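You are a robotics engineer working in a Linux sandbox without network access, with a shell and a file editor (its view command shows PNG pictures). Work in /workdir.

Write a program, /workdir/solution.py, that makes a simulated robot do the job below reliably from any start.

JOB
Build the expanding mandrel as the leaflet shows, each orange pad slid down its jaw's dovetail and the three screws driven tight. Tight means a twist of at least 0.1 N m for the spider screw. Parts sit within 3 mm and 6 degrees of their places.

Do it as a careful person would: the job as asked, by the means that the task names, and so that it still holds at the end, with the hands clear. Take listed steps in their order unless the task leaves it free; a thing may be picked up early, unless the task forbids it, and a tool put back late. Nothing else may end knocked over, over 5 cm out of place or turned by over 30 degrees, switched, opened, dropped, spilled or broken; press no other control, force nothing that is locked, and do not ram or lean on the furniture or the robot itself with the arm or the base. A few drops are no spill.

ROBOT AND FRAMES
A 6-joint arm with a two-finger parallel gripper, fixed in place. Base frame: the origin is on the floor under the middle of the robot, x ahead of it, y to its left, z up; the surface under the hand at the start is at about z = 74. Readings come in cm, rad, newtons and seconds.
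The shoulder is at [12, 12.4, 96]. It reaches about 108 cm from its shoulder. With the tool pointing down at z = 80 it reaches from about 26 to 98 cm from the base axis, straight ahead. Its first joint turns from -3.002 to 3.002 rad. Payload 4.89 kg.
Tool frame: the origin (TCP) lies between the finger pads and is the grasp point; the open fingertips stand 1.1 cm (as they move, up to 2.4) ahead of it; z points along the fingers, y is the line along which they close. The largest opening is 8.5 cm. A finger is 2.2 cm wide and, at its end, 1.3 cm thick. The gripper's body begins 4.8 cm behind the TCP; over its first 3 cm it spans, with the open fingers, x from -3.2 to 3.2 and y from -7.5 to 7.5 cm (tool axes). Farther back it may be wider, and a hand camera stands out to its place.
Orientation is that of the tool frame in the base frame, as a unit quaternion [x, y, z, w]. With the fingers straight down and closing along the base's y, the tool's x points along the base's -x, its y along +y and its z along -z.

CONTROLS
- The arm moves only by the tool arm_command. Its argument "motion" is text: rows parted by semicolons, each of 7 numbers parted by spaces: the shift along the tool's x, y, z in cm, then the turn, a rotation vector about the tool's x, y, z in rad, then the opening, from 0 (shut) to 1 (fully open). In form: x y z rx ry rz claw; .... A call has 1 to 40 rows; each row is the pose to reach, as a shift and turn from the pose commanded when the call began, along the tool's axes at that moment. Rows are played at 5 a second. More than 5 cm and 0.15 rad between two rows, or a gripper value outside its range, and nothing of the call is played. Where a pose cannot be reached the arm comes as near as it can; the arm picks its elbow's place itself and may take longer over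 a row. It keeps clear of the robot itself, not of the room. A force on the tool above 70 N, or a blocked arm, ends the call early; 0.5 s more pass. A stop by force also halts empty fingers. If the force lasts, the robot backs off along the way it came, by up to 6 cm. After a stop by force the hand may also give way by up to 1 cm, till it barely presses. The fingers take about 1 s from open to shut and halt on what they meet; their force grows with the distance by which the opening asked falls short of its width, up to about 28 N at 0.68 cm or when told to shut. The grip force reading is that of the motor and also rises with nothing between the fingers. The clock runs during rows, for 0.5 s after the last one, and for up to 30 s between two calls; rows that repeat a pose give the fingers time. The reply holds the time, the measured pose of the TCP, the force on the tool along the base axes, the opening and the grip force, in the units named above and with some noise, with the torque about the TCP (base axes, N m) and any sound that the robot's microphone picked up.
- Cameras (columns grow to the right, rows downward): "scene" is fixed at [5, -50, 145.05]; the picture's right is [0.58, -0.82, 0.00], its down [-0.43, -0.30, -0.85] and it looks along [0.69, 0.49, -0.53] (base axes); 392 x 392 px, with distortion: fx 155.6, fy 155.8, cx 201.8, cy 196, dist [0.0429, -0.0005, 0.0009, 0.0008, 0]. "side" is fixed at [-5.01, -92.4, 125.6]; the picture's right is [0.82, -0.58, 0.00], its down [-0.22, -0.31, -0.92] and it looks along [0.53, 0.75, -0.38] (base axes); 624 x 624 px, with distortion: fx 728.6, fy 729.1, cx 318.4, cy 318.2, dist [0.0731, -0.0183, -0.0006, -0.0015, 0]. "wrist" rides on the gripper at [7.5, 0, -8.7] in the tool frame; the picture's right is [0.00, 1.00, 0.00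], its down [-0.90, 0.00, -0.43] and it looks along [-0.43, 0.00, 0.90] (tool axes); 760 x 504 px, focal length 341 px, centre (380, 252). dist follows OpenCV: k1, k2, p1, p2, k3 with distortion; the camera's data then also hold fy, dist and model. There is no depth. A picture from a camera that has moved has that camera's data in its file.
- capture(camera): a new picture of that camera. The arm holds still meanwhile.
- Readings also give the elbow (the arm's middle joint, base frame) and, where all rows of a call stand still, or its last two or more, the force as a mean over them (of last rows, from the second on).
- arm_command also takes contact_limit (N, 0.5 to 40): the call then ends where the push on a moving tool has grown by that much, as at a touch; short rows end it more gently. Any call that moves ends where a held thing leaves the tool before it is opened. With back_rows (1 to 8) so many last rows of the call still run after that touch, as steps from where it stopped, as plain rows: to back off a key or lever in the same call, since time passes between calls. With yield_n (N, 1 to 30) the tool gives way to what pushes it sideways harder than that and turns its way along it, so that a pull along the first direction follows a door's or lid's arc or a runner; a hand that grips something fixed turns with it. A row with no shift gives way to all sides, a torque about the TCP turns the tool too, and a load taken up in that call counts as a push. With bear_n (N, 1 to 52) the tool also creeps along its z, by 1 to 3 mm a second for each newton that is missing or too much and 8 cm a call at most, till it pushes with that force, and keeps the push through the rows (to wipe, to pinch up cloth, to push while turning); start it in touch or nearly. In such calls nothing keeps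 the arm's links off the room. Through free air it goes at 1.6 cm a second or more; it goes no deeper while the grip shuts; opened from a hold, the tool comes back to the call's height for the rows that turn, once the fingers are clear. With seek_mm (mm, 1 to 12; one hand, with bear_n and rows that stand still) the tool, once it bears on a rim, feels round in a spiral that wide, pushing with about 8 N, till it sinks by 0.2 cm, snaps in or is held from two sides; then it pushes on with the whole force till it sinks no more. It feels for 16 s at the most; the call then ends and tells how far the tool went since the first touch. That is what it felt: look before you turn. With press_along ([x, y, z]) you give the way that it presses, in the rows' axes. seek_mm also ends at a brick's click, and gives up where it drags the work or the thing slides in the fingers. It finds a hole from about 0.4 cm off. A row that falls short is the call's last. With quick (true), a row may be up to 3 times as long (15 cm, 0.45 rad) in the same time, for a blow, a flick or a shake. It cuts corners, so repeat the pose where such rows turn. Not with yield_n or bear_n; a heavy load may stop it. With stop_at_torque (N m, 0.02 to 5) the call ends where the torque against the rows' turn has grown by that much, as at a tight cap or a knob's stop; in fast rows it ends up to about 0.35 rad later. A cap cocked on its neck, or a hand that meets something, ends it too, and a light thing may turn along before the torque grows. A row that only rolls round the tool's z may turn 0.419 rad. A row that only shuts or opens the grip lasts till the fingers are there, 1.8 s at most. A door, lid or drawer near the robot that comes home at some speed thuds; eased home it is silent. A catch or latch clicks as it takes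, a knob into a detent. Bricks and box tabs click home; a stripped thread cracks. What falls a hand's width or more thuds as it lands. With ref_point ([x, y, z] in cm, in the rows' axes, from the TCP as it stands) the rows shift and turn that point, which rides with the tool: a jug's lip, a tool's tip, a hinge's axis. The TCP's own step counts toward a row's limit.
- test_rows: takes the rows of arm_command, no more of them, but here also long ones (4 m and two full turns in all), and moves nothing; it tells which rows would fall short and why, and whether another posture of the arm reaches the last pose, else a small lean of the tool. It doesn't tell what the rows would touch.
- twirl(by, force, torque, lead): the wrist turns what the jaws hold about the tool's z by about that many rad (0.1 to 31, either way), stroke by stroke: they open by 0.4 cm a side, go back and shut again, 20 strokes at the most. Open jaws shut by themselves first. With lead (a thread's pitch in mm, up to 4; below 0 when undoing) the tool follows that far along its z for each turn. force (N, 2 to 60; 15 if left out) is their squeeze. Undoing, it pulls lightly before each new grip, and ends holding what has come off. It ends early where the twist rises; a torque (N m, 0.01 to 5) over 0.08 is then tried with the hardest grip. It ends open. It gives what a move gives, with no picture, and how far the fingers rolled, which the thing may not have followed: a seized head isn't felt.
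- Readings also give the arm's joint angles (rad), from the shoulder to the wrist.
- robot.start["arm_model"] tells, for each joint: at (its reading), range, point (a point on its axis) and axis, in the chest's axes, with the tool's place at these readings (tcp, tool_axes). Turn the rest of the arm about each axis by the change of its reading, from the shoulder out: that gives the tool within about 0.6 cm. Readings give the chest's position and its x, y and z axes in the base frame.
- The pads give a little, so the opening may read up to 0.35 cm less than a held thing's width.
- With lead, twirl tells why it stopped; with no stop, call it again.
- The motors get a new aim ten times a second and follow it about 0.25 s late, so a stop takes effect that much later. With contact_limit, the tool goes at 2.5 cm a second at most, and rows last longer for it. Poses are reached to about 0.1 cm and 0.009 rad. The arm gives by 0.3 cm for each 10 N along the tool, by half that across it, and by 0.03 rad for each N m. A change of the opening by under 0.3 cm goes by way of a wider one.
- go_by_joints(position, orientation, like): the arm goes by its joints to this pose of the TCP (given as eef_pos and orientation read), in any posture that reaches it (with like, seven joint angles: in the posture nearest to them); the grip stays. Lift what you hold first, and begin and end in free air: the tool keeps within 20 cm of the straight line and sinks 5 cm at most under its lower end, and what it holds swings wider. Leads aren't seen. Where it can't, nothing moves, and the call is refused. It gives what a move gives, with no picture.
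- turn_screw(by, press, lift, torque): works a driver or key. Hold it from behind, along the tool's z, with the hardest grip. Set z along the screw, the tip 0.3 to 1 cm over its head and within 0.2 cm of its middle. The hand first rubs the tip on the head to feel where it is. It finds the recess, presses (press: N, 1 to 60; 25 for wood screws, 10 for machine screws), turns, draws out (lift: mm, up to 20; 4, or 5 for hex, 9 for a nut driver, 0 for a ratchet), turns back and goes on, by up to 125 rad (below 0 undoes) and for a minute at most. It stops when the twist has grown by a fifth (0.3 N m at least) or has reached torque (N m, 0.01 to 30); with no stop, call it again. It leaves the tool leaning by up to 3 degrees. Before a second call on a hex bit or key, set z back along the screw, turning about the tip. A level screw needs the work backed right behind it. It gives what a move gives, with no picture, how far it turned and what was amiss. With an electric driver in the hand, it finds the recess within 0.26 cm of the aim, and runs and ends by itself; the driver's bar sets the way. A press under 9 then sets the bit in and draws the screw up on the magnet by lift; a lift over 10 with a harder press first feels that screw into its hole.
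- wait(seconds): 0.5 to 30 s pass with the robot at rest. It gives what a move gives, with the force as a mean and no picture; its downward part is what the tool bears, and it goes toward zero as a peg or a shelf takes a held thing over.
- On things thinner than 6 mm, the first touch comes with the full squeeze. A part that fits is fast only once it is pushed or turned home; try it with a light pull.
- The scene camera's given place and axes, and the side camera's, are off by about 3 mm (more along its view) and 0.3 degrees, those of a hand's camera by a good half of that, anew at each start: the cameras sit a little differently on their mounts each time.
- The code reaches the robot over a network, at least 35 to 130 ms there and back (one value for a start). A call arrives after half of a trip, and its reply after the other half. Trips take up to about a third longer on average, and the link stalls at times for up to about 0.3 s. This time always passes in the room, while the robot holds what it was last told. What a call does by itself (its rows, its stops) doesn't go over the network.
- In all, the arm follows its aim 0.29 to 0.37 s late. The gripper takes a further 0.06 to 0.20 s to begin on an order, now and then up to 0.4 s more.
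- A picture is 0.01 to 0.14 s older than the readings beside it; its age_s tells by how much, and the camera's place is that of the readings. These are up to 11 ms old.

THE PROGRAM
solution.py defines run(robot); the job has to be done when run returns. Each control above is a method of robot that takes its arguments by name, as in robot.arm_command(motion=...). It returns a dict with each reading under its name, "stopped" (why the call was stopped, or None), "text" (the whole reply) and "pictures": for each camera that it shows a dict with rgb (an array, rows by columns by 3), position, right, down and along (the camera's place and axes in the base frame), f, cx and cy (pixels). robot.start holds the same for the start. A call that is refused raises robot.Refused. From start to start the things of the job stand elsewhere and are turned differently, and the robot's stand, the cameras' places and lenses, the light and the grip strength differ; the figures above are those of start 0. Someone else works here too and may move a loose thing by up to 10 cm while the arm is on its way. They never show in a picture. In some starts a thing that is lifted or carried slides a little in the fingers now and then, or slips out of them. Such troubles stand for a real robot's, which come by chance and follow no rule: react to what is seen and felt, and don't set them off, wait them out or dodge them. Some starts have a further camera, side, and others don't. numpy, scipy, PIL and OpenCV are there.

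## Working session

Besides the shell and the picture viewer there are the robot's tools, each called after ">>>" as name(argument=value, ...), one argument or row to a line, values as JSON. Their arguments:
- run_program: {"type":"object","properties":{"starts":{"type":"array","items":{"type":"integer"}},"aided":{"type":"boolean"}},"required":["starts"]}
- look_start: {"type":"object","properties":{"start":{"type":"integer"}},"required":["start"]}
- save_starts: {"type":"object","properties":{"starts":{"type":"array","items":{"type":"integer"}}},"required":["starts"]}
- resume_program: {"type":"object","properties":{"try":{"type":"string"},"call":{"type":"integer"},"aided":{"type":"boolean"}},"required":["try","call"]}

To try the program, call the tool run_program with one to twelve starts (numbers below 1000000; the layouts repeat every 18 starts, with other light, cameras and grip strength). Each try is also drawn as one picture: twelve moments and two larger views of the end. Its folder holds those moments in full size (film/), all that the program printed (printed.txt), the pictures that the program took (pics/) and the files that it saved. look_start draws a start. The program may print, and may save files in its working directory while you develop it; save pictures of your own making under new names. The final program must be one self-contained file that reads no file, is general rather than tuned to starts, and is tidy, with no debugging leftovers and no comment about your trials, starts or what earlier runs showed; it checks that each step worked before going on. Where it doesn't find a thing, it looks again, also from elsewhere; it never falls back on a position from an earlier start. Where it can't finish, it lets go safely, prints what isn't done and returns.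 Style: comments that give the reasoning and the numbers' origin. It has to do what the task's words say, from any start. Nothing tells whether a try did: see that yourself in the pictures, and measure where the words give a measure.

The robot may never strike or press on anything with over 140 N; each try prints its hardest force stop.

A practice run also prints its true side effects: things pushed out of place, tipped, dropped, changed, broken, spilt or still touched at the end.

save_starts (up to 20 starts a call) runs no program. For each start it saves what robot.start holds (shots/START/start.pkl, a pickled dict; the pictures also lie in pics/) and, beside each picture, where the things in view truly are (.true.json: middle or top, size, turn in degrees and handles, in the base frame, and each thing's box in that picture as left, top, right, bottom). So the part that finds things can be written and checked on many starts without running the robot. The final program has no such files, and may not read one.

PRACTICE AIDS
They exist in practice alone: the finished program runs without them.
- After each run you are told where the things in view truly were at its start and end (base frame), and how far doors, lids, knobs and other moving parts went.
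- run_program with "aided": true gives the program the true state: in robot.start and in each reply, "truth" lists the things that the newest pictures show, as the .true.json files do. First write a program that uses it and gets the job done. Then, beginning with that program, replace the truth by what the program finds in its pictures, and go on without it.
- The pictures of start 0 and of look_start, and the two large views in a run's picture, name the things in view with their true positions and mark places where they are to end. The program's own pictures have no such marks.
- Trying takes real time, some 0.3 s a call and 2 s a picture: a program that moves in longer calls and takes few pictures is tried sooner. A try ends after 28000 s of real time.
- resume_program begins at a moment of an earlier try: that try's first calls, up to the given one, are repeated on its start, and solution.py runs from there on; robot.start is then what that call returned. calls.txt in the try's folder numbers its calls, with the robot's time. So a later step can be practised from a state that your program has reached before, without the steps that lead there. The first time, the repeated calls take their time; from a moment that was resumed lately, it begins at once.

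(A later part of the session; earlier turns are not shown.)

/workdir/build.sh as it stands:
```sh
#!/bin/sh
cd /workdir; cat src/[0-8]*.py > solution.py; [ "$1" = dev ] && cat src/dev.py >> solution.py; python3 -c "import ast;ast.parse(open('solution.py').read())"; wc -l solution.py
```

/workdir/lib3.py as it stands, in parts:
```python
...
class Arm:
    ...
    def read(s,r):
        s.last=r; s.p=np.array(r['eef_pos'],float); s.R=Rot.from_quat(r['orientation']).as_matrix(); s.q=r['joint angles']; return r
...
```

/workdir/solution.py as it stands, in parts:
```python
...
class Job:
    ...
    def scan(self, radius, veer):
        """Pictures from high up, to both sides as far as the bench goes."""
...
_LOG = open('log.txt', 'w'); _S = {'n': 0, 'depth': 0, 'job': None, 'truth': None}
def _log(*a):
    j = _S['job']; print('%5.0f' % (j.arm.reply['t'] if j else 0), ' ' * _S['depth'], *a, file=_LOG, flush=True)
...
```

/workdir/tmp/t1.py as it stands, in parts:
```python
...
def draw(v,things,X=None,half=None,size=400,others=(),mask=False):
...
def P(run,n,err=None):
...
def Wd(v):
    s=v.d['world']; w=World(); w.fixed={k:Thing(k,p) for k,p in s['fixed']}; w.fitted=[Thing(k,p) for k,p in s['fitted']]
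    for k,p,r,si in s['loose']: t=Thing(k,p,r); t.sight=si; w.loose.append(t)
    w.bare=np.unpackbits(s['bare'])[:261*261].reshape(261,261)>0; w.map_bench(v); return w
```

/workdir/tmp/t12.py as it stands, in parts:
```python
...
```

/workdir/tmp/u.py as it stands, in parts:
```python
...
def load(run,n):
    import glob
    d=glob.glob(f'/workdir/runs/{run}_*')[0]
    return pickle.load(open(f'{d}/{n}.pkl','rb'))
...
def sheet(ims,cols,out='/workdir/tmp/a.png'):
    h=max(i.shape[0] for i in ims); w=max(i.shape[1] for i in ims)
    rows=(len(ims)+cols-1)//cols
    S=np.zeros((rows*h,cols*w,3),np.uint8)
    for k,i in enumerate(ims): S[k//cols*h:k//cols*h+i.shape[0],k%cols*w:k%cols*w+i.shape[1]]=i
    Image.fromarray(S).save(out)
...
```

```bash
cd /workdir; sed -n 1,250p src/60_job.py
```

```text
# ---------------------------------------------------------------------------------------------
# The job
# ---------------------------------------------------------------------------------------------

SPRING_DROP = 0.8  # the spring is let go this high, or the gripper's palm would meet the spindle
# For each kind: how far over its seat it first meets anything, and how far over its seat it may
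# be let go. Spring and cone slide down the spindle by themselves once they are well onto it.
SEATING = {'spring': (SPINDLE - PLATE - SPRING_DROP, 3.0), 'jaw': (RIM - PLATE, 0.25),
           'pad': (3.4, 1.7), 'cone': (6.3, 3.0), 'spider': (SPINDLE - POST, 0.3),
           'screw': (0.8, 0.5), 'driver': (HOLDER - 0.5, 1.5)}
# Shifts in a part's own x and y by which it feels for an opening; the fits have 0.1 cm of play.
NUDGES = ((0, 0), (0.12, 0), (-0.12, 0), (0, 0.1), (0, -0.1), (0.24, 0), (-0.24, 0), (0, 0.2), (0, -0.2))
PUSH = 8.0  # overcomes the friction of a sliding fit; from 10 N on a part tips in the fingers
PAD_OFFSET = 2.55  # from a jaw's middle to its pad's, with the groove clear of the rail's top
SCREW_SET, BIT_HOME = POST - 0.18, POST + EYE + 0.02  # a started screw's tip; the bit in a tight one
TALLEST_PART = 4.3


class Job:
    def __init__(self, robot):
        self.robot, self.arm, self.world = robot, Arm(robot), World()
        self.lens = robot.start['pictures']['wrist']
        self.mount = inverse(self.arm.tool) @ camera_pose(self.lens)
        self.mount_error, self.tint = np.zeros(6), None
        self.held = None  # the Grasp of what is in the hand
        self.tight = []

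    # ---- Moving and looking -----------------------------------------------------------------

    def airspace(self):
        """Paths stay over the height of a part, as one may have been moved out of sight."""
        return Room(self.arm, self.world.things(), TABLE + TALLEST_PART)

    def hand(self):
        """The hand's opening, and what it holds."""
        return (self.arm.gap, self.held.held) if self.held else (self.arm.opening, None)

    def go(self, goal):
        """Travel to a pose. False, with no move, if there is no free path."""
        corners = self.airspace().route(self.arm.aim, goal, *self.hand())
        if corners is not None:
            self.arm.travel(corners)
        return corners is not None

    def hover(self, tool):
        return self.airspace().hover(tool, *self.hand())

    def withdraw(self):
        """Straight up, till the hand is clear of everything."""
        if self.airspace().clearance(self.arm.aim, *self.hand()) < 1:
            if not self.arm.rise(self.hover(self.arm.aim)[2, 3] - self.arm.aim[2, 3]):
                raise Stopped(self.arm.reply['stopped'] or 'out of reach')

    def free_pixels(self, gap):
        hand = Thing('hand', pose(), shape=hand_shape(round(min(gap, FULLY_OPEN), 1)))
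        return Camera(self.lens, self.mount).unhidden(hand)

    def picture(self):
        picture = self.robot.capture(camera='wrist')['pictures']['wrist']
        if self.tint is None:
            self.tint = bench_tint(picture)
        return View(picture, self.free_pixels(self.arm.gap), self.mount_error, self.tint)

    def look(self, points, reach, shun, but=()):
        """A picture of the points from about `reach` cm, and from another side than those shunned.

        The side that it takes is added to `shun`.
        """
        self.withdraw()
        room, things, free = self.airspace(), self.world.things(but), self.free_pixels(self.arm.gap)
        facing, options = tool_angles(self.arm.aim)[0], []
        for veer, pitch, farther in product(np.arange(-5, 7) * np.pi / 6, (0, 0.35, 0.7), (1, 1.3, 1.7)):
            camera = pose(axes=tool_axes(facing + veer, pitch)) @ self.mount
            ray = camera[:3, :3] @ unit(np.array([0, -0.12, 1]))  # a little over the fingers
            camera[:3, 3] = points.mean(0) - farther * reach * ray
            tool = camera @ inverse(self.mount)
            if self.arm.posture(tool) is not None:
                seen = Camera(self.lens, camera, free).shows(points)
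                seen[seen] = ~hidden(things, camera[:3, 3], points[seen])
                # A thing stands out best against the bare bench.
                backed = hidden(things, camera[:3, 3], 1.3 * points[seen] - 0.3 * camera[:3, 3])
                cost = (0.15 * abs(veer) + pitch + 1.5 * farther
                        - (4 * seen.sum() - 0.7 * backed.sum()) / len(points))
                cost += 2 * sum(abs(wrap(facing + veer - yaw)) < 1.3 for yaw in shun)
                options.append((cost, tool))
        for _, tool in sorted(options, key=lambda option: option[0]):
            if min(room.clearance(tool, gap) for gap in (0, 4, FULLY_OPEN)) > 1.2 and self.go(tool):
                shun.append(tool_angles(tool)[0])
                return self.picture()
        return None

    def look_at(self, thing, shun, farther=1.0):
        points = apply(thing.pose, thing.shape.skeleton)
        upper = points[points[:, 2] > thing.middle[2] - 0.5]
        reach = farther * max(21, 2.8 * thing.shape.radius)  # 21 cm: 16 px to the cm
        return self.look(upper[::len(upper) // 60 + 1], reach, shun, [thing])

    # ---- Finding things ---------------------------------------------------------------------

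    def scan(self, radius, veer):
        """Pictures from high up, to both sides as far as the bench goes."""
        height, views = TABLE + 44, []  # well over the driver and the leaflet
        start, out, _, yaw, _ = self.arm.stance(self.arm.aim)
        self.arm.travel([self.arm.tool_at(start, out, height, yaw, 0)])
        for side in (1, -1):
            for bearing in start + side * 0.5 * np.arange(side < 0, 7):
                line = [self.arm.tool_at(bearing, r, TABLE, 0, 0)[:3, 3] for r in range(40, 115, 5)]
                if bearing != start and self.world.inset_at(np.array(line)).max() < 3:
                    break
                self.arm.travel([self.arm.tool_at(bearing, radius, height, bearing + veer, -0.1)])
                views.append(self.picture())
                self.world.map_bench(views[-1])
        return views

    def find_fixtures(self):
        """Find base, driver and leaflet, and calibrate the camera on the base."""
        world, views = self.world, []
        for radius, veer in ((58, np.pi), (72, np.pi - 0.7), (48, np.pi + 0.7)):
            views += self.scan(radius, veer)
            if ('base' in world.fixed or world.add_base(views)) and world.add_holder(views):
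                break
        else:
            raise Failure('the base or the driver is not to be seen')
        world.add_leaflet(views)
        # From opposite sides an error of the mount shifts the base opposite ways.
        base, shun = world.fixed['base'], []
        close = [self.look_at(base, shun, farther) for farther in (1.0, 0.75, 1.0, 0.75)]
        close = [view for view in close if view is not None]
        plate, others = Thing('plate', base.pose), [world.fixed['driver']]
        error = calibrate(close + views, plate, others, self.mount_error)
        base.pose = plate.pose
        world.turn_base(close)
        self.mount_error = calibrate(close + views, base, others, error)
        close += self.measure_holder()
        if 'leaflet' in world.fixed:
            fit(close + views, world.fixed['leaflet'], 1.2, world.things([world.fixed['leaflet']]))
        for view in close:
            world.see(view)

    def measure_holder(self):
        """Close pictures of the driver's block from two sides; the bit stands in its middle."""
        holder, driver, shun = self.world.fixed['holder'], self.world.fixed['driver'], []
        views = [view for view in (self.look_at(holder, shun, 1.2) for _ in range(2)) if view]
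        if not views or fit(views, holder, 1.2, self.world.things([holder])) < 0.4:
            raise Failure("the driver's block can't be made out")
        driver.pose = shifted(holder.pose, 0.5 * UP)
        return views

    def search_bench(self, kinds, focus):
        """Look at the stretches not yet seen well, nearest the focus first, till none is missing."""
        world = self.world
        self.withdraw()
        self.arm.opening = FULLY_OPEN  # open fingers hide least
        within = np.linalg.norm(CELLS[..., :2] - self.arm.shoulder[:2], axis=2) < 108
        nearness = np.exp(-np.linalg.norm(CELLS[..., :2] - focus[:2], axis=2) / 25)
        for sight in (7.5, 11):  # px to the cm; a screw's head is 1.1 cm wide
            shun = []
            for _ in range(25):
                if not set(kinds) & set(world.missing()):
                    return
                unseen = within & (world.inset > 1) & (world.sight < sight) & (world.room_left() > 0.8)
                worth = cv2.GaussianBlur(np.float32(opened(unseen, 2)), (0, 0), 7) * nearness * unseen
                if worth.max() < 1e-3:
                    break
                spot = CELLS.reshape(-1, 3)[worth.argmax()]
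                away = np.linalg.norm(CELLS - spot, axis=2)
                points = CELLS[unseen & (away < 140 / sight)] + UP
                view = self.look(points[::len(points) // 150 + 1], 0.72 * self.lens['f'] / sight, shun)
                world.sight[away < 3], shun = np.maximum(world.sight[away < 3], sight), []
                if view is not None:
                    world.see(view)

    def examine(self, thing):
        """Measure a loose thing from close by. False if it isn't there."""
        shun = []
        for farther in (1.0, 1.2, 1.0):
            view, thing.sight = self.look_at(thing, shun, farther), 0.0
            if view is not None:
                self.world.see(view)
            if thing not in self.world.loose or thing.sight > 0:
                break
        else:
            self.world.loose.remove(thing)
        if thing not in self.world.loose:
            self.world.doubt(thing.middle, 15)  # a thing may be moved by 10 cm
        return thing in self.world.loose

    def choose(self, kind):
        """The most promising loose part of a kind, after a search if none is known."""
        world, focus = self.world, self.arm.aim[:3, 3]
        for _ in range(2):
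            if not any(thing.kind == kind for thing in world.loose):
                self.search_bench([kind], focus)
            known = [thing for thing in world.loose if thing.kind == kind]
            if known:
                return min(known, key=lambda thing: (thing.tries, -thing.sight))
            world.doubt(focus, 200)
        raise Failure(f'a {kind} is not to be found')

    # ---- Taking and putting -----------------------------------------------------------------

    def is_in_place(self, thing):
        """A last look from over the thing: someone may have moved it meanwhile."""
        view, now = self.picture(), thing.at(thing.pose)
        evidence = self.world.evidence(view, thing.shape.colour, [thing])
        support = fit([view], now, 0.5, self.world.things([thing]))
        return agreement(view, thing, evidence)[1] < 0.35 and (
            support < 0.5 or distance(now.pose, thing.pose) < 0.25)

    def take(self, plan):
        """Grip a thing. False, with the hand empty and clear, if that fails."""
        arm, grasp = self.arm, plan.grasp
        arm.opening = grasp.opening
        if not self.go(self.hover(grasp.tool)) or (
                plan.thing in self.world.loose and not self.is_in_place(plan.thing)):
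            return False
        arm.come_down(grasp.tool, 0.1)
        # The fingers centre the thing between them; along them it stays where it was.
        short = (inverse(arm.tool) @ grasp.tool)[:3, 3] * (1, 0, 1)
        if np.linalg.norm(short) > 0.3 or abs(arm.grip(0) - grasp.width) > 0.35:
            arm.grip(grasp.opening)
            self.withdraw()
            return False
        self.held = grasp._replace(width=arm.gap, held=grasp.held.at(shifted(grasp.held.pose, short)))
        self.world.remove(plan.thing)
        return True

    def check_grip(self):
        if self.arm.gap < self.held.width - 0.4:
            raise Stopped('the fingers are empty')

    def carry(self, place):
        """Bring what is held over a place, and return the tool's pose for that place."""
        goal = place @ inverse(self.held.held.pose)
        self.withdraw()
        arrived = self.go(self.hover(goal))
        self.check_grip()
        return goal if arrived else None

    def release(self, place):
        """Let go of what is held, now at that place, and lift the hand clear of it."""
        thing = self.held.held.at(place)
        self.arm.rise(0.05)  # takes the push off
        self.arm.grip(release_gap(self.held))
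        self.held, thing.rest = None, 0
        self.world.add(thing)
        self.withdraw()
        return thing

    def insert(self, place):
```

```bash
cd /workdir; sed -n 250,470p src/60_job.py
```

```text
    def insert(self, place):
        """Lower what is held into its place by feel. How far over its seat it ends, or None."""
        arm, (entry, slack) = self.arm, SEATING[self.held.held.kind]
        goal = self.carry(place)
        if goal is None:
            return None
        arm.come_down(shifted(goal, (entry + 0.3) * UP))
        for nudge in NUDGES:
            aim = shifted(goal, place[:3, :2] @ nudge)
            if any(nudge):
                arm.rise(goal[2, 3] + entry + 0.15 - arm.aim[2, 3])
                arm.slide(shifted(aim, (arm.aim[2, 3] - aim[2, 3]) * UP), 0.15, TOUCH)
            # A long fit is only pushed on once a light touch has found its mouth.
            if entry < 1:
                arm.slide(shifted(aim, -0.4 * UP), 0.1, TOUCH)
            elif arm.slide(shifted(aim, (entry - 0.45) * UP), 0.1, TOUCH):
                arm.slide(shifted(aim, -0.4 * UP), 0.15, PUSH)
            self.check_grip()
            if arm.tool[2, 3] - goal[2, 3] < slack:
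                return arm.tool[2, 3] - goal[2, 3]
        return None

    def press_home(self, pad):
        """Push a pad down with the shut fingertips. True if its top is then where it should be."""
        arm = self.arm
        top = apply(pad.pose, (0.3, 0, 3.4 + tip_depth(0)))
        goal = pose(top, tool_axes(tool_angles(arm.aim)[0]))
        arm.opening = 0.0
        if not self.go(self.hover(shifted(goal, 1.5 * UP))):
            return False
        arm.grip(0)
        arm.slide(shifted(goal, -0.4 * UP), 0.15, PUSH)
        return abs(arm.tool[2, 3] - goal[2, 3]) < 0.25

    def spots(self, kind, near):
        """Upright poses at a few free spots on the bench that the arm reaches with ease."""
        world = self.world
        radius = np.linalg.norm(CELLS[..., :2] - self.arm.shoulder[:2], axis=2)
        room = np.minimum(world.room_left(), world.inset) - SHAPES[kind].radius
        cost = np.linalg.norm(CELLS - near, axis=2) + 10 * np.maximum(6 - room, 0)
        cost[~world.bare | (room < 1.5) | (radius < 45) | (radius > 80)] = np.inf
        places = []
        while len(places) < 36 and np.isfinite(cost.min()):
            spot = CELLS.reshape(-1, 3)[cost.argmin()]
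            cost[np.linalg.norm(CELLS - spot, axis=2) < 10] = np.inf
            places += spins(pose(spot), 12)
        return places

    def set_down(self, place=None):
        """Stand what is held on the bench, at the given place or a free one."""
        arm, kind = self.arm, self.held.held.kind
        for _ in range(3):
            if place is None:
                place = best_place(Room(arm, self.world.things()), self.held._replace(tool=arm.aim),
                                   self.spots(kind, arm.aim[:3, 3]))
            if place is None:
                break
            goal = self.carry(place)
            if goal is not None and arm.slide(shifted(goal, 1.4 * UP), 0.35, TOUCH):
                arm.slide(shifted(goal, -0.6 * UP), 0.12, TOUCH)
                return self.release(place)
            # An early touch: something stands there unseen.
            self.world.bare[np.linalg.norm(CELLS - place[:3, 3], axis=2) < 7] = False
            place = None
        raise Failure(f'there is nowhere to put the {kind} down')

    # ---- The leaflet's steps ----------------------------------------------------------------

    def places(self, kind):
        """The poses that are still open to a part of this kind."""
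        base = self.world.fixed['base'].pose
        places = {
            'spring': spins(base @ level(0, 0, PLATE + SPRING_DROP), 12),
            'jaw': [frame @ level(JAW_RADIUS, 0, PLATE) for frame in spins(base @ level(0, 0, 0, np.pi / 6), 6)],
            'pad': [jaw.pose @ level(PAD_OFFSET, 0, LEDGE) for jaw in self.world.fitted if jaw.kind == 'jaw'],
            'cone': spins(base @ level(0, 0, SPINDLE - SEATING['cone'][0]), 12),
            'spider': spins(base @ level(0, 0, POST), 3),
            'screw': [place for frame in spins(base, 3)
                      for place in spins(frame @ level(POST_RADIUS, 0, SCREW_SET), 24)],
        }[kind]
        return [place for place in places if not any(
            thing.kind == kind and distance(thing.pose, place) < 2 for thing in self.world.fitted)]

    def plan_detour(self, thing):
        """For a part that can't go straight to its place: stand it, or what is in its way, elsewhere."""
        arm, things = self.arm, self.world.things()

        def aside(part, among):
            return plan_move(arm, among, part, [self.spots(part.kind, part.middle)], False)

        plan = aside(thing, things)
        for other in sorted(self.world.loose, key=lambda other: distance(other.pose, thing.pose))[1:4]:
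            if plan is None and other.kind in PARTS and aside(thing, self.world.things([other])):
                plan = aside(other, things) if self.examine(other) else None
        return plan

    def confirm(self, thing):
        """Check in a picture that a part sits within the task's 3 mm and 6 degrees of its place."""
        shun, others = [], self.world.things([thing])
        for _ in range(3):
            view, seen = self.look_at(thing, shun), thing.at(thing.pose)
            if view is not None and fit([view], seen, 0.5, others) > 0.45:
                sits = distance(seen.pose, thing.pose) < 0.3 and (
                    not thing.shape.spin or angle_between(seen.pose, thing.pose) < np.radians(6))
                if sits:
                    thing.pose = seen.pose
                    return True
        return False

    def try_part(self, kind):
        """One try at fitting a part of this kind. True if one more is then in its place."""
        world, thing = self.world, self.choose(kind)
        thing.tries += 1
        if not self.examine(thing):
            return False
        # A screw can be righted on its way; any other part is first stood up and measured again.
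        plan = None if thing.rest and kind != 'screw' else plan_move(
            self.arm, world.things(), thing, [self.places(kind)], True)
        if plan is None:
            if thing.tries > 1:  # the others have had their turn, and may have left more room
                plan = self.plan_detour(thing)
                if plan is not None and self.take(plan):
                    self.set_down(plan.places[0])
            return False
        if not self.take(plan):
            return False
        height = self.insert(plan.places[0])
        if height is None:
            self.set_down()  # it may have slid in the fingers; a new grip puts that right
            return False
        thing = self.release(shifted(plan.places[0], -SPRING_DROP * (kind == 'spring') * UP))
        world.loose.remove(thing)
        world.fitted.append(thing)
        if (kind != 'pad' or height < 0.2 or self.press_home(thing)) and self.confirm(thing):
            return True
        world.fitted.remove(thing)
        world.doubt(thing.middle, 25)
        return False

    def recover(self):
        """After a move has ended early: note a lost part, and get clear."""
        if self.held and self.arm.grip(0) < self.held.width - 0.4:
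            self.held = None
            self.world.doubt(self.arm.tool[:3, 3], 30)
        self.withdraw()
        if self.held:
            self.set_down()

    def fit_parts(self):
        for kind, count in PARTS.items():
            for _ in range(8 + 3 * count):
                if sum(thing.kind == kind for thing in self.world.fitted) == count:
                    break
                try:
                    self.try_part(kind)
                except Stopped:
                    self.recover()
            else:
                raise Failure(f'a {kind} would not go into its place')

    def drive(self, place):
        """Run one screw home. The driver starts when it is pushed on with more than 6 N."""
        arm, goal = self.arm, self.carry(place)
        for nudge in NUDGES[::2] * (goal is not None):
            aim = shifted(goal, place[:3, :2] @ nudge)
            arm.come_down(shifted(aim, 1.5 * UP))
            arm.slide(aim, 0.1, TOUCH)
            for _ in range(3):
                twisted = arm.drive(apply(arm.tool @ self.held.held.pose, np.zeros(3)), 14, 0.2)
                if twisted and arm.tool[2, 3] - goal[2, 3] < 0.3:
                    return True
            arm.rise(goal[2, 3] + 3 - arm.aim[2, 3])
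        return False

    def drive_screws(self):
        world = self.world
        screws = [frame @ level(POST_RADIUS, 0, BIT_HOME) for frame in spins(world.fixed['base'].pose, 3)]
        driver = world.fixed['driver']
        for _ in range(3):
            drawn = [shifted(driver.pose, 3 * UP)]  # with the 6 cm of any way down: out of the block
            plan = plan_move(self.arm, world.things(), driver,
                             [spins(screw, 12) for screw in screws] + [drawn], True)
            if plan is not None and self.take(plan):
                break
            self.measure_holder()
        else:
            raise Failure('the driver could not be taken')
        for place in plan.places[:3]:
            if self.drive(place):
                self.tight.append(place)
        if self.insert(driver.pose) is None:
            raise Failure('the driver would not go back into its block')
        self.release(driver.pose)

    def build(self):
        self.find_fixtures()
        self.search_bench(PARTS, self.world.fixed['base'].middle)
        self.fit_parts()
        self.drive_screws()

    def finish(self):
        """Put down what is still held, and leave the hand open high over the work."""
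        self.recover()
        bearing, radius, _, yaw, _ = self.arm.stance(self.arm.aim)
        if self.go(self.arm.tool_at(bearing, min(radius, 55), TABLE + 34, yaw, 0)):
            self.arm.grip(FULLY_OPEN)


def run(robot):
    job = Job(robot)
    for step in (job.build, job.finish):
        try:
            step()
        except (Failure, Stopped, robot.Refused) as trouble:
            print('Stopped:', trouble)
    fitted = [thing.kind for thing in job.world.fitted]
    left = [f'{count - fitted.count(kind)} {kind}(s) not fitted' for kind, count in PARTS.items()
            if fitted.count(kind) < count]
    if len(job.tight) < 3:
        left.append(f'{3 - len(job.tight)} screw(s) not tight')
    print('Not done: ' + ', '.join(left) if left else 'The mandrel is built and its screws are tight.')
```

```bash
cd /workdir; cat tmp/t12.py; cat tmp/t1.py | head -80; cat tmp/t16.py; cat tmp/sm.sh; ls runs; grep -h "fit.*leaflet" runs/022_*/log.txt; nproc; free -g
```

```text
exec(open('t1.py').read())
import re
def pics(run,t0,t1): return [int(l.split()[2]) for l in open(glob.glob(f'/workdir/runs/{run}/log.txt')[0]) if ' pic ' in l and t0<=float(l.split()[0])<=t1]
class FakeRobot:
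    start=pickle.load(open('/workdir/shots/0/start.pkl','rb'))
def J(v):
    j=Job(FakeRobot); j.world=Wd(v); j.arm.aim=j.arm.tool=v.d['tool']; j.arm.gap=j.arm.opening=v.d['gap']; return j
import sys,time,glob; sys.path.insert(0,'/workdir/tmp')
from u import L,sheet,pic
import pickle
src=''.join(open(f).read() for f in sorted(glob.glob('/workdir/src/[0-8]*.py'))); t0=time.time(); exec(compile(src,'sol','exec'))
np.set_printoptions(suppress=True,precision=3,linewidth=200)
H0=np.array([-.048,.157,.33,.0035,-.001,.0015])
MOUNT=pose((7.5,0,-8.75),np.column_stack([(0,1,0),(-.9028,0,-.4301),(-.4301,0,.9028)]))
_F={}
def mkview(p,err=np.zeros(6),gap=8.5,tint=None):
    if gap not in _F: _F[gap]=Camera(p,MOUNT).unhidden(Thing('hand',pose(),shape=hand_shape(gap)))
    return View(p,_F[gap],err,bench_tint(p) if tint is None else tint)
def draw(v,things,X=None,half=None,size=400,others=(),mask=False):
    rgb=v.rgb.copy()
    if mask: rgb[~v.free]=rgb[~v.free]*.7+(0,0,70)
    if X is None: s=1; o=np.zeros(2); im=np.ascontiguousarray(rgb.clip(0,255).astype('u1'))
    else:
        u=v.project(np.array(X,float)); half*=v.scale(np.array(X,float)); s=size/(2*half); o=u-half
        im=cv2.warpAffine(rgb,np.array([[s,0,(.5-o[0])*s-.5],[0,s,(.5-o[1])*s-.5]]),(size,size),flags=cv2.INTER_CUBIC).clip(0,255).astype('u1')
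    for t in things:
        P,n,sure=seen_edges(v,t,others)
        for q,k in zip((v.project(P)-o)*s-.5,sure): cv2.circle(im,(int(q[0]*16),int(q[1]*16)),18 if s>1 else 9,(0,255,0) if k else (255,0,255),-1,cv2.LINE_AA,4)
        if X is None and len(P) and t.kind in ('screw','strip','cone'): cv2.putText(im,t.kind+str(t.rest),tuple(int(a) for a in v.project(t.middle)+8),0,.4,(255,255,0))
    return im
def yawof(t): return np.degrees(np.arctan2(t.pose[1,0],t.pose[0,0]))
def kindof(n): return [k for k in ('screw','jaw','pad','spider','cone','spring') if k in n][0]
def compare(w,T):
    out=[]; used=[]; E=[]
    for t in T:
        k=kindof(t['name']); c=np.array(t['centre'][:2]); C=[x for x in w.loose if x.kind==k]
        m=min(C,key=lambda x:np.linalg.norm(x.pose[:2,3]-c),default=None); d=np.linalg.norm(m.pose[:2,3]-c) if m else 99
        if d>2.5: out.append(f'MISS {k} {c}'); continue
        used.append(m)
        dy=abs(np.degrees(wrap(np.radians(yawof(m)-t['yaw'])))) if k in('jaw','pad') else 0
        if k!='spider': E.append((d,dy))
        if k!='spider' and (d>.35 or dy>5) or (m.rest>0)!=(t['tilt']>20): out.append(f'BAD {k} {c} d{d:.2f} y{dy:.0f} rest{m.rest} tilt{t["tilt"]}')
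    out+=[f'extra {x.kind} {x.pose[:2,3].round(1)} r{x.rest} s{x.sight:.0f}' for x in w.loose if x not in used and x.kind!='strip']
    return np.median(E,0).round(2),out
def P(run,n,err=None):
    d=pickle.load(open(glob.glob(f'/workdir/runs/{run}/p{n:03d}.pkl')[0],'rb')); p=d['picture']; p['rgb']=cv2.imdecode(p['rgb'],1)
    v=mkview(p,d['error'] if err is None else err,round(min(d["gap"],8.5),1),d.get("tint")); v.d=d; return v
def Wd(v):
    s=v.d['world']; w=World(); w.fixed={k:Thing(k,p) for k,p in s['fixed']}; w.fitted=[Thing(k,p) for k,p in s['fitted']]
    for k,p,r,si in s['loose']: t=Thing(k,p,r); t.sight=si; w.loose.append(t)
    w.bare=np.unpackbits(s['bare'])[:261*261].reshape(261,261)>0; w.map_bench(v); return w
exec(open('t12.py').read())
for run,t0,t1,kind,X in (('022_start10',900,949,'pad',(32,-24)),('022_start1',1100,1155,'screw',(59.4,29.5)),('022_start14',600,800,'jaw',(48.7,94))):
    v=P(run,pics(run,t0,t1)[-1]); j=J(v); w=j.world; t=min([x for x in w.loose if x.kind==kind],key=lambda x:np.linalg.norm(x.pose[:2,3]-X)); print(t.pose[:3,3],t.rest,yawof(t))
    for exact in (True,False):
        a=time.time(); p=plan_move(j.arm,w.things(),t,[j.places(kind) if exact else j.spots(kind,t.middle)],exact)
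        print(exact,'%.1fs'%(time.time()-a),p and (p.grasp.cost,np.round(tool_angles(p.grasp.tool),2),p.grasp.opening,Room(j.arm,w.things([t])).way_down(p.grasp.tool,p.grasp.opening,0)))
    if kind=='screw': sheet([draw(v,w.things(),t.middle,8,400)],1)
    if kind=='jaw':
        import collections; C=collections.Counter()
        for g in grasps(t,False,0):
            if j.arm.posture(g.tool) is not None: C[tuple(o.kind for o in w.things() if Room(j.arm,[o]).clearance(g.tool,g.opening)<.1)[:3]]+=1
        print(C,[(k,x.pose[:2,3]) for k,x in w.fixed.items()])
#!/bin/sh
# usage: sm.sh 022_start4 -> troubles in the log
grep -E 'left the tool|(examine|take|confirm|press_home|drive|is_in_place).*= False|insert.*= None|has_slid = True|Trace|Error|heard|set_down =|route.*None|plan <.* None|blocked|reach' /workdir/runs/$1/log.txt | sed -E 's/ +/ /g; s/stopped in row [0-9]+: //; s/; the commanded pose is now the measured one//' | cut -c1-${2:-110}
002_start0
003_start0
004_start0
005_start1
005_start10
005_start12
005_start13
005_start14
005_start15
005_start17
005_start2
005_start4
005_start6
005_start7
005_start9
006_start0
007_start0
008_start0
009_start0
010_start0
011_start0
012_start0
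012_start18
012_start36
012_start54
013_start54
014_start54
015_start54
016_start54
017_start54
018_start54
019_start54
020_start0
021_start0
021_start1
021_start12
021_start4
021_start7
021_start9
022_start1
022_start10
022_start13
022_start14
022_start15
022_start17
022_start2
022_start4
022_start6
022_start7
    6  fit add_leaflet <leaflet [108.06 -11.77  74.  ] y-39.3 r0 s0> moved [-0.44 -0.27  0.  ] 5.7deg sup 0.02
   39  fit find_fixtures <leaflet [107.57 -11.49  74.  ] y-41.5 r0 s0> moved [-0.49  0.27  0.  ] 2.2deg sup 0.04
   12  fit add_leaflet <leaflet [ 75.29 -29.64  74.  ] y-0.1 r0 s0> moved [-1.71 -0.14  0.  ] 0.1deg sup 0.71
   49  fit find_fixtures <leaflet [ 75.48 -29.53  74.  ] y0.3 r0 s0> moved [0.19 0.11 0.  ] 0.3deg sup 0.55
   11  fit add_leaflet <leaflet [31.55 94.33 74.  ] y88.3 r0 s0> moved [ 1.47 -0.21  0.  ] 6.8deg sup 0.19
   48  fit find_fixtures <leaflet [33.06 92.61 74.  ] y92.9 r0 s0> moved [ 1.51 -1.72  0.  ] 4.6deg sup 0.10
   11  fit add_leaflet <leaflet [79.58 68.89 74.  ] y34.9 r0 s0> moved [ 0.66 -0.29  0.  ] 11.3deg sup 0.20
   48  fit find_fixtures <leaflet [78.89 67.3  74.  ] y46.5 r0 s0> moved [-0.68 -1.6   0.  ] 11.6deg sup 0.49
   14  fit add_leaflet <leaflet [92.55 34.64 74.  ] y46.7 r0 s0> moved [-0.98 -1.15  0.  ] 0.7deg sup 0.56
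   49  fit find_fixtures <leaflet [92.74 34.72 74.  ] y46.7 r0 s0> moved [0.19 0.08 0.  ] 0.0deg sup 0.48
2
               total        used        free      shared  buff/cache   available
Mem:               3           0           3           0           0           3
Swap:              0           0           0
```

```bash
cd /workdir/tmp; grep -h "fixtures \[" ../runs/022_*/log.txt ../runs/021_*/log.txt | sed -E 's/ +/ /g; s/ r0 s0//g; s/ 74\. / /g' | cut -c1-260; cat > t17.py <<'EOF'
exec(open('t12.py').read())
ims=[]
for run in ('022_start1','022_start2'):
    ns=pics(run,0,50); print(run,ns)
    vl=P(run,pics(run,55,200)[0]); w=Wd(vl)
    for n in ns[:6]:
        v=P(run,n); ims.append(cv2.resize(draw(v,[w.fixed['leaflet']],mask=True),(380,252)))
sheet(ims,3)
EOF
python3 t17.py
```

```text
 39 fixtures [ 0.07 -0.14 -0.04 -0.39 -5.07 -1.95] <base [60.42 18.84 ] y-135.0> <holder [85.88 14.62 ] y45.4 r0 s2> <driver [85.88 14.62 74.5 ] y45.4> <leaflet [107.57 -11.49 ] y-41.5> <wall [108.06 -11.77 ] y-39.3>
 49 fixtures [ 0.04 0.04 -0.15 -0.22 3.12 -1.51] <base [ 41.84 -29.43 ] y-180.0> <holder [ 56.78 -50.41 ] y-0.3 r0 s4> <driver [ 56.78 -50.41 74.5 ] y-0.3> <leaflet [ 75.48 -29.53 ] y0.3> <wall [ 75.29 -29.64 ] y-0.1>
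 48 fixtures [-0.03 0.15 -0.12 -3.51 1.45 -1.22] <base [29.41 69.99 ] y-90.0> <holder [50.45 85.01 ] y89.9 r0 s4> <driver [50.45 85.01 74.5 ] y89.9> <leaflet [33.06 92.61 ] y92.9> <wall [31.55 94.33 ] y88.3>
 48 fixtures [-0.17 0.13 -0.03 -2.21 1.21 0.02] <base [65.34 33.77 ] y-135.0> <holder [90.82 29.53 ] y45.1 r0 s5> <driver [90.82 29.53 74.5 ] y45.1> <leaflet [78.89 67.3 ] y46.5> <wall [79.58 68.89 ] y34.9>
 49 fixtures [-0.08 0.28 0.42 2.27 3.67 -0.8 ] <base [60.43 18.76 ] y-135.0> <holder [85.88 14.52 ] y45.5 r0 s4> <driver [85.88 14.52 74.5 ] y45.5> <leaflet [92.74 34.72 ] y46.7> <wall [92.55 34.64 ] y46.7>
 39 fixtures [-0.06 0.11 0.22 1. -0.2 -0.03] <base [ 48.79 -15.45 ] y180.0> <holder [ 63.98 -36.21 ] y0.5 r0 s5> <driver [ 63.98 -36.21 74.5 ] y0.5> <leaflet [ 82.65 -14.71 ] y-0.1> <wall [ 82.65 -14.71 ] y-0.1>
 40 fixtures [ 0.01 -0.19 0. -1.22 -3.7 -1.66] <base [60.44 18.83 ] y-135.0> <holder [86.17 14.89 ] y45.2 r0 s5> <driver [86.17 14.89 74.5 ] y45.2> <leaflet [84.13 42.72 ] y45.0> <wall [84.13 42.72 ] y45.0>
 30 fixtures [ 0.04 0.09 -0.12 1.45 0.44 2.29] <base [55.38 13.64 ] y-135.1> <holder [80.94 9.36 ] y45.2 r0 s5> <driver [80.94 9.36 74.5 ] y45.2> <leaflet [79.09 37.51 ] y45.1> <wall [79.09 37.51 ] y45.1>
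 35 fixtures [-0.08 0.26 0.42 1.9 3.49 -0.75] <base [60.43 18.76 ] y-135.0> <holder [86.19 13.94 ] y44.5 r0 s4> <driver [86.19 13.94 74.5 ] y44.5> <leaflet [91.92 35.85 ] y44.5> <wall [91.92 35.85 ] y44.5>
 35 fixtures [ 0.06 -0.1 -0.05 -0.78 0.98 2.81] <base [65.37 23.77 ] y-135.0> <holder [91.23 19.53 ] y45.2 r0 s4> <driver [91.23 19.53 74.5 ] y45.2> <leaflet [89.7 47.87 ] y45.4> <wall [89.7 47.87 ] y45.4>
022_start1 [1, 2, 3, 4, 5, 6, 7, 8]
022_start2 [1, 2, 3, 4, 5, 6, 7, 8, 9, 10]
```

View /workdir/tmp/a.png

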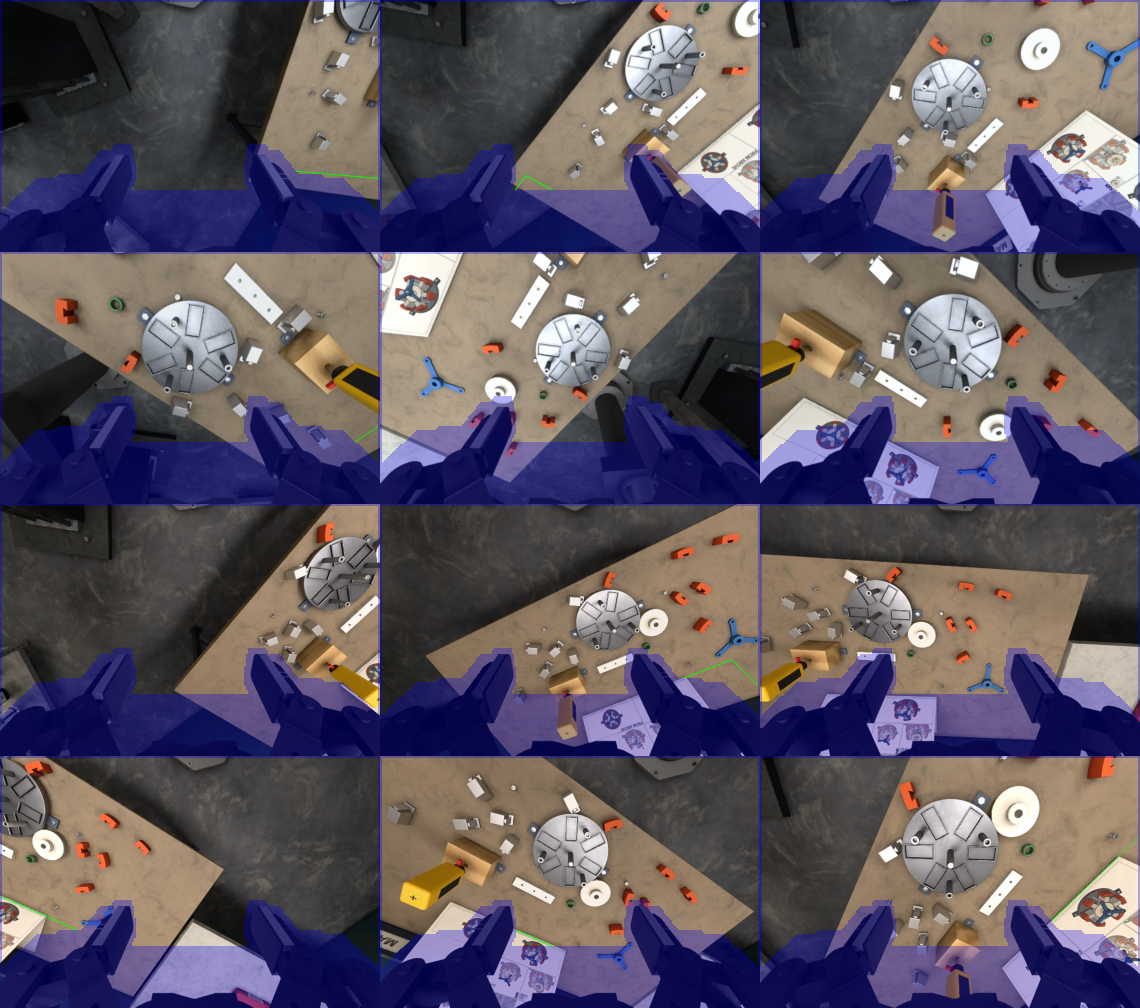

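```bash
cd /workdir
./build.sh dev; cat >> solution.py <<'EOF'

def run(robot):
    j = Job(robot)
    for radius, veer in ((68, np.pi / 2), (62, -np.pi / 2)):
        _log('round')
        j.scan(radius, veer)
    _LOG.close()
EOF
python3 - <<'EOF'
import pickle
s=pickle.load(open('/workdir/shots/0/start.pkl','rb')); print(s['arm_model']['range'])
EOF
```

```text
1815 solution.py
[[-2.96706, 2.96706], [-1.65806, 1.95477], [0.0, 0.0], [0.03491, 2.86234], [-1.15192, 4.76475], [-2.96706, 2.96706], [-3.05433, 3.05433]]
```

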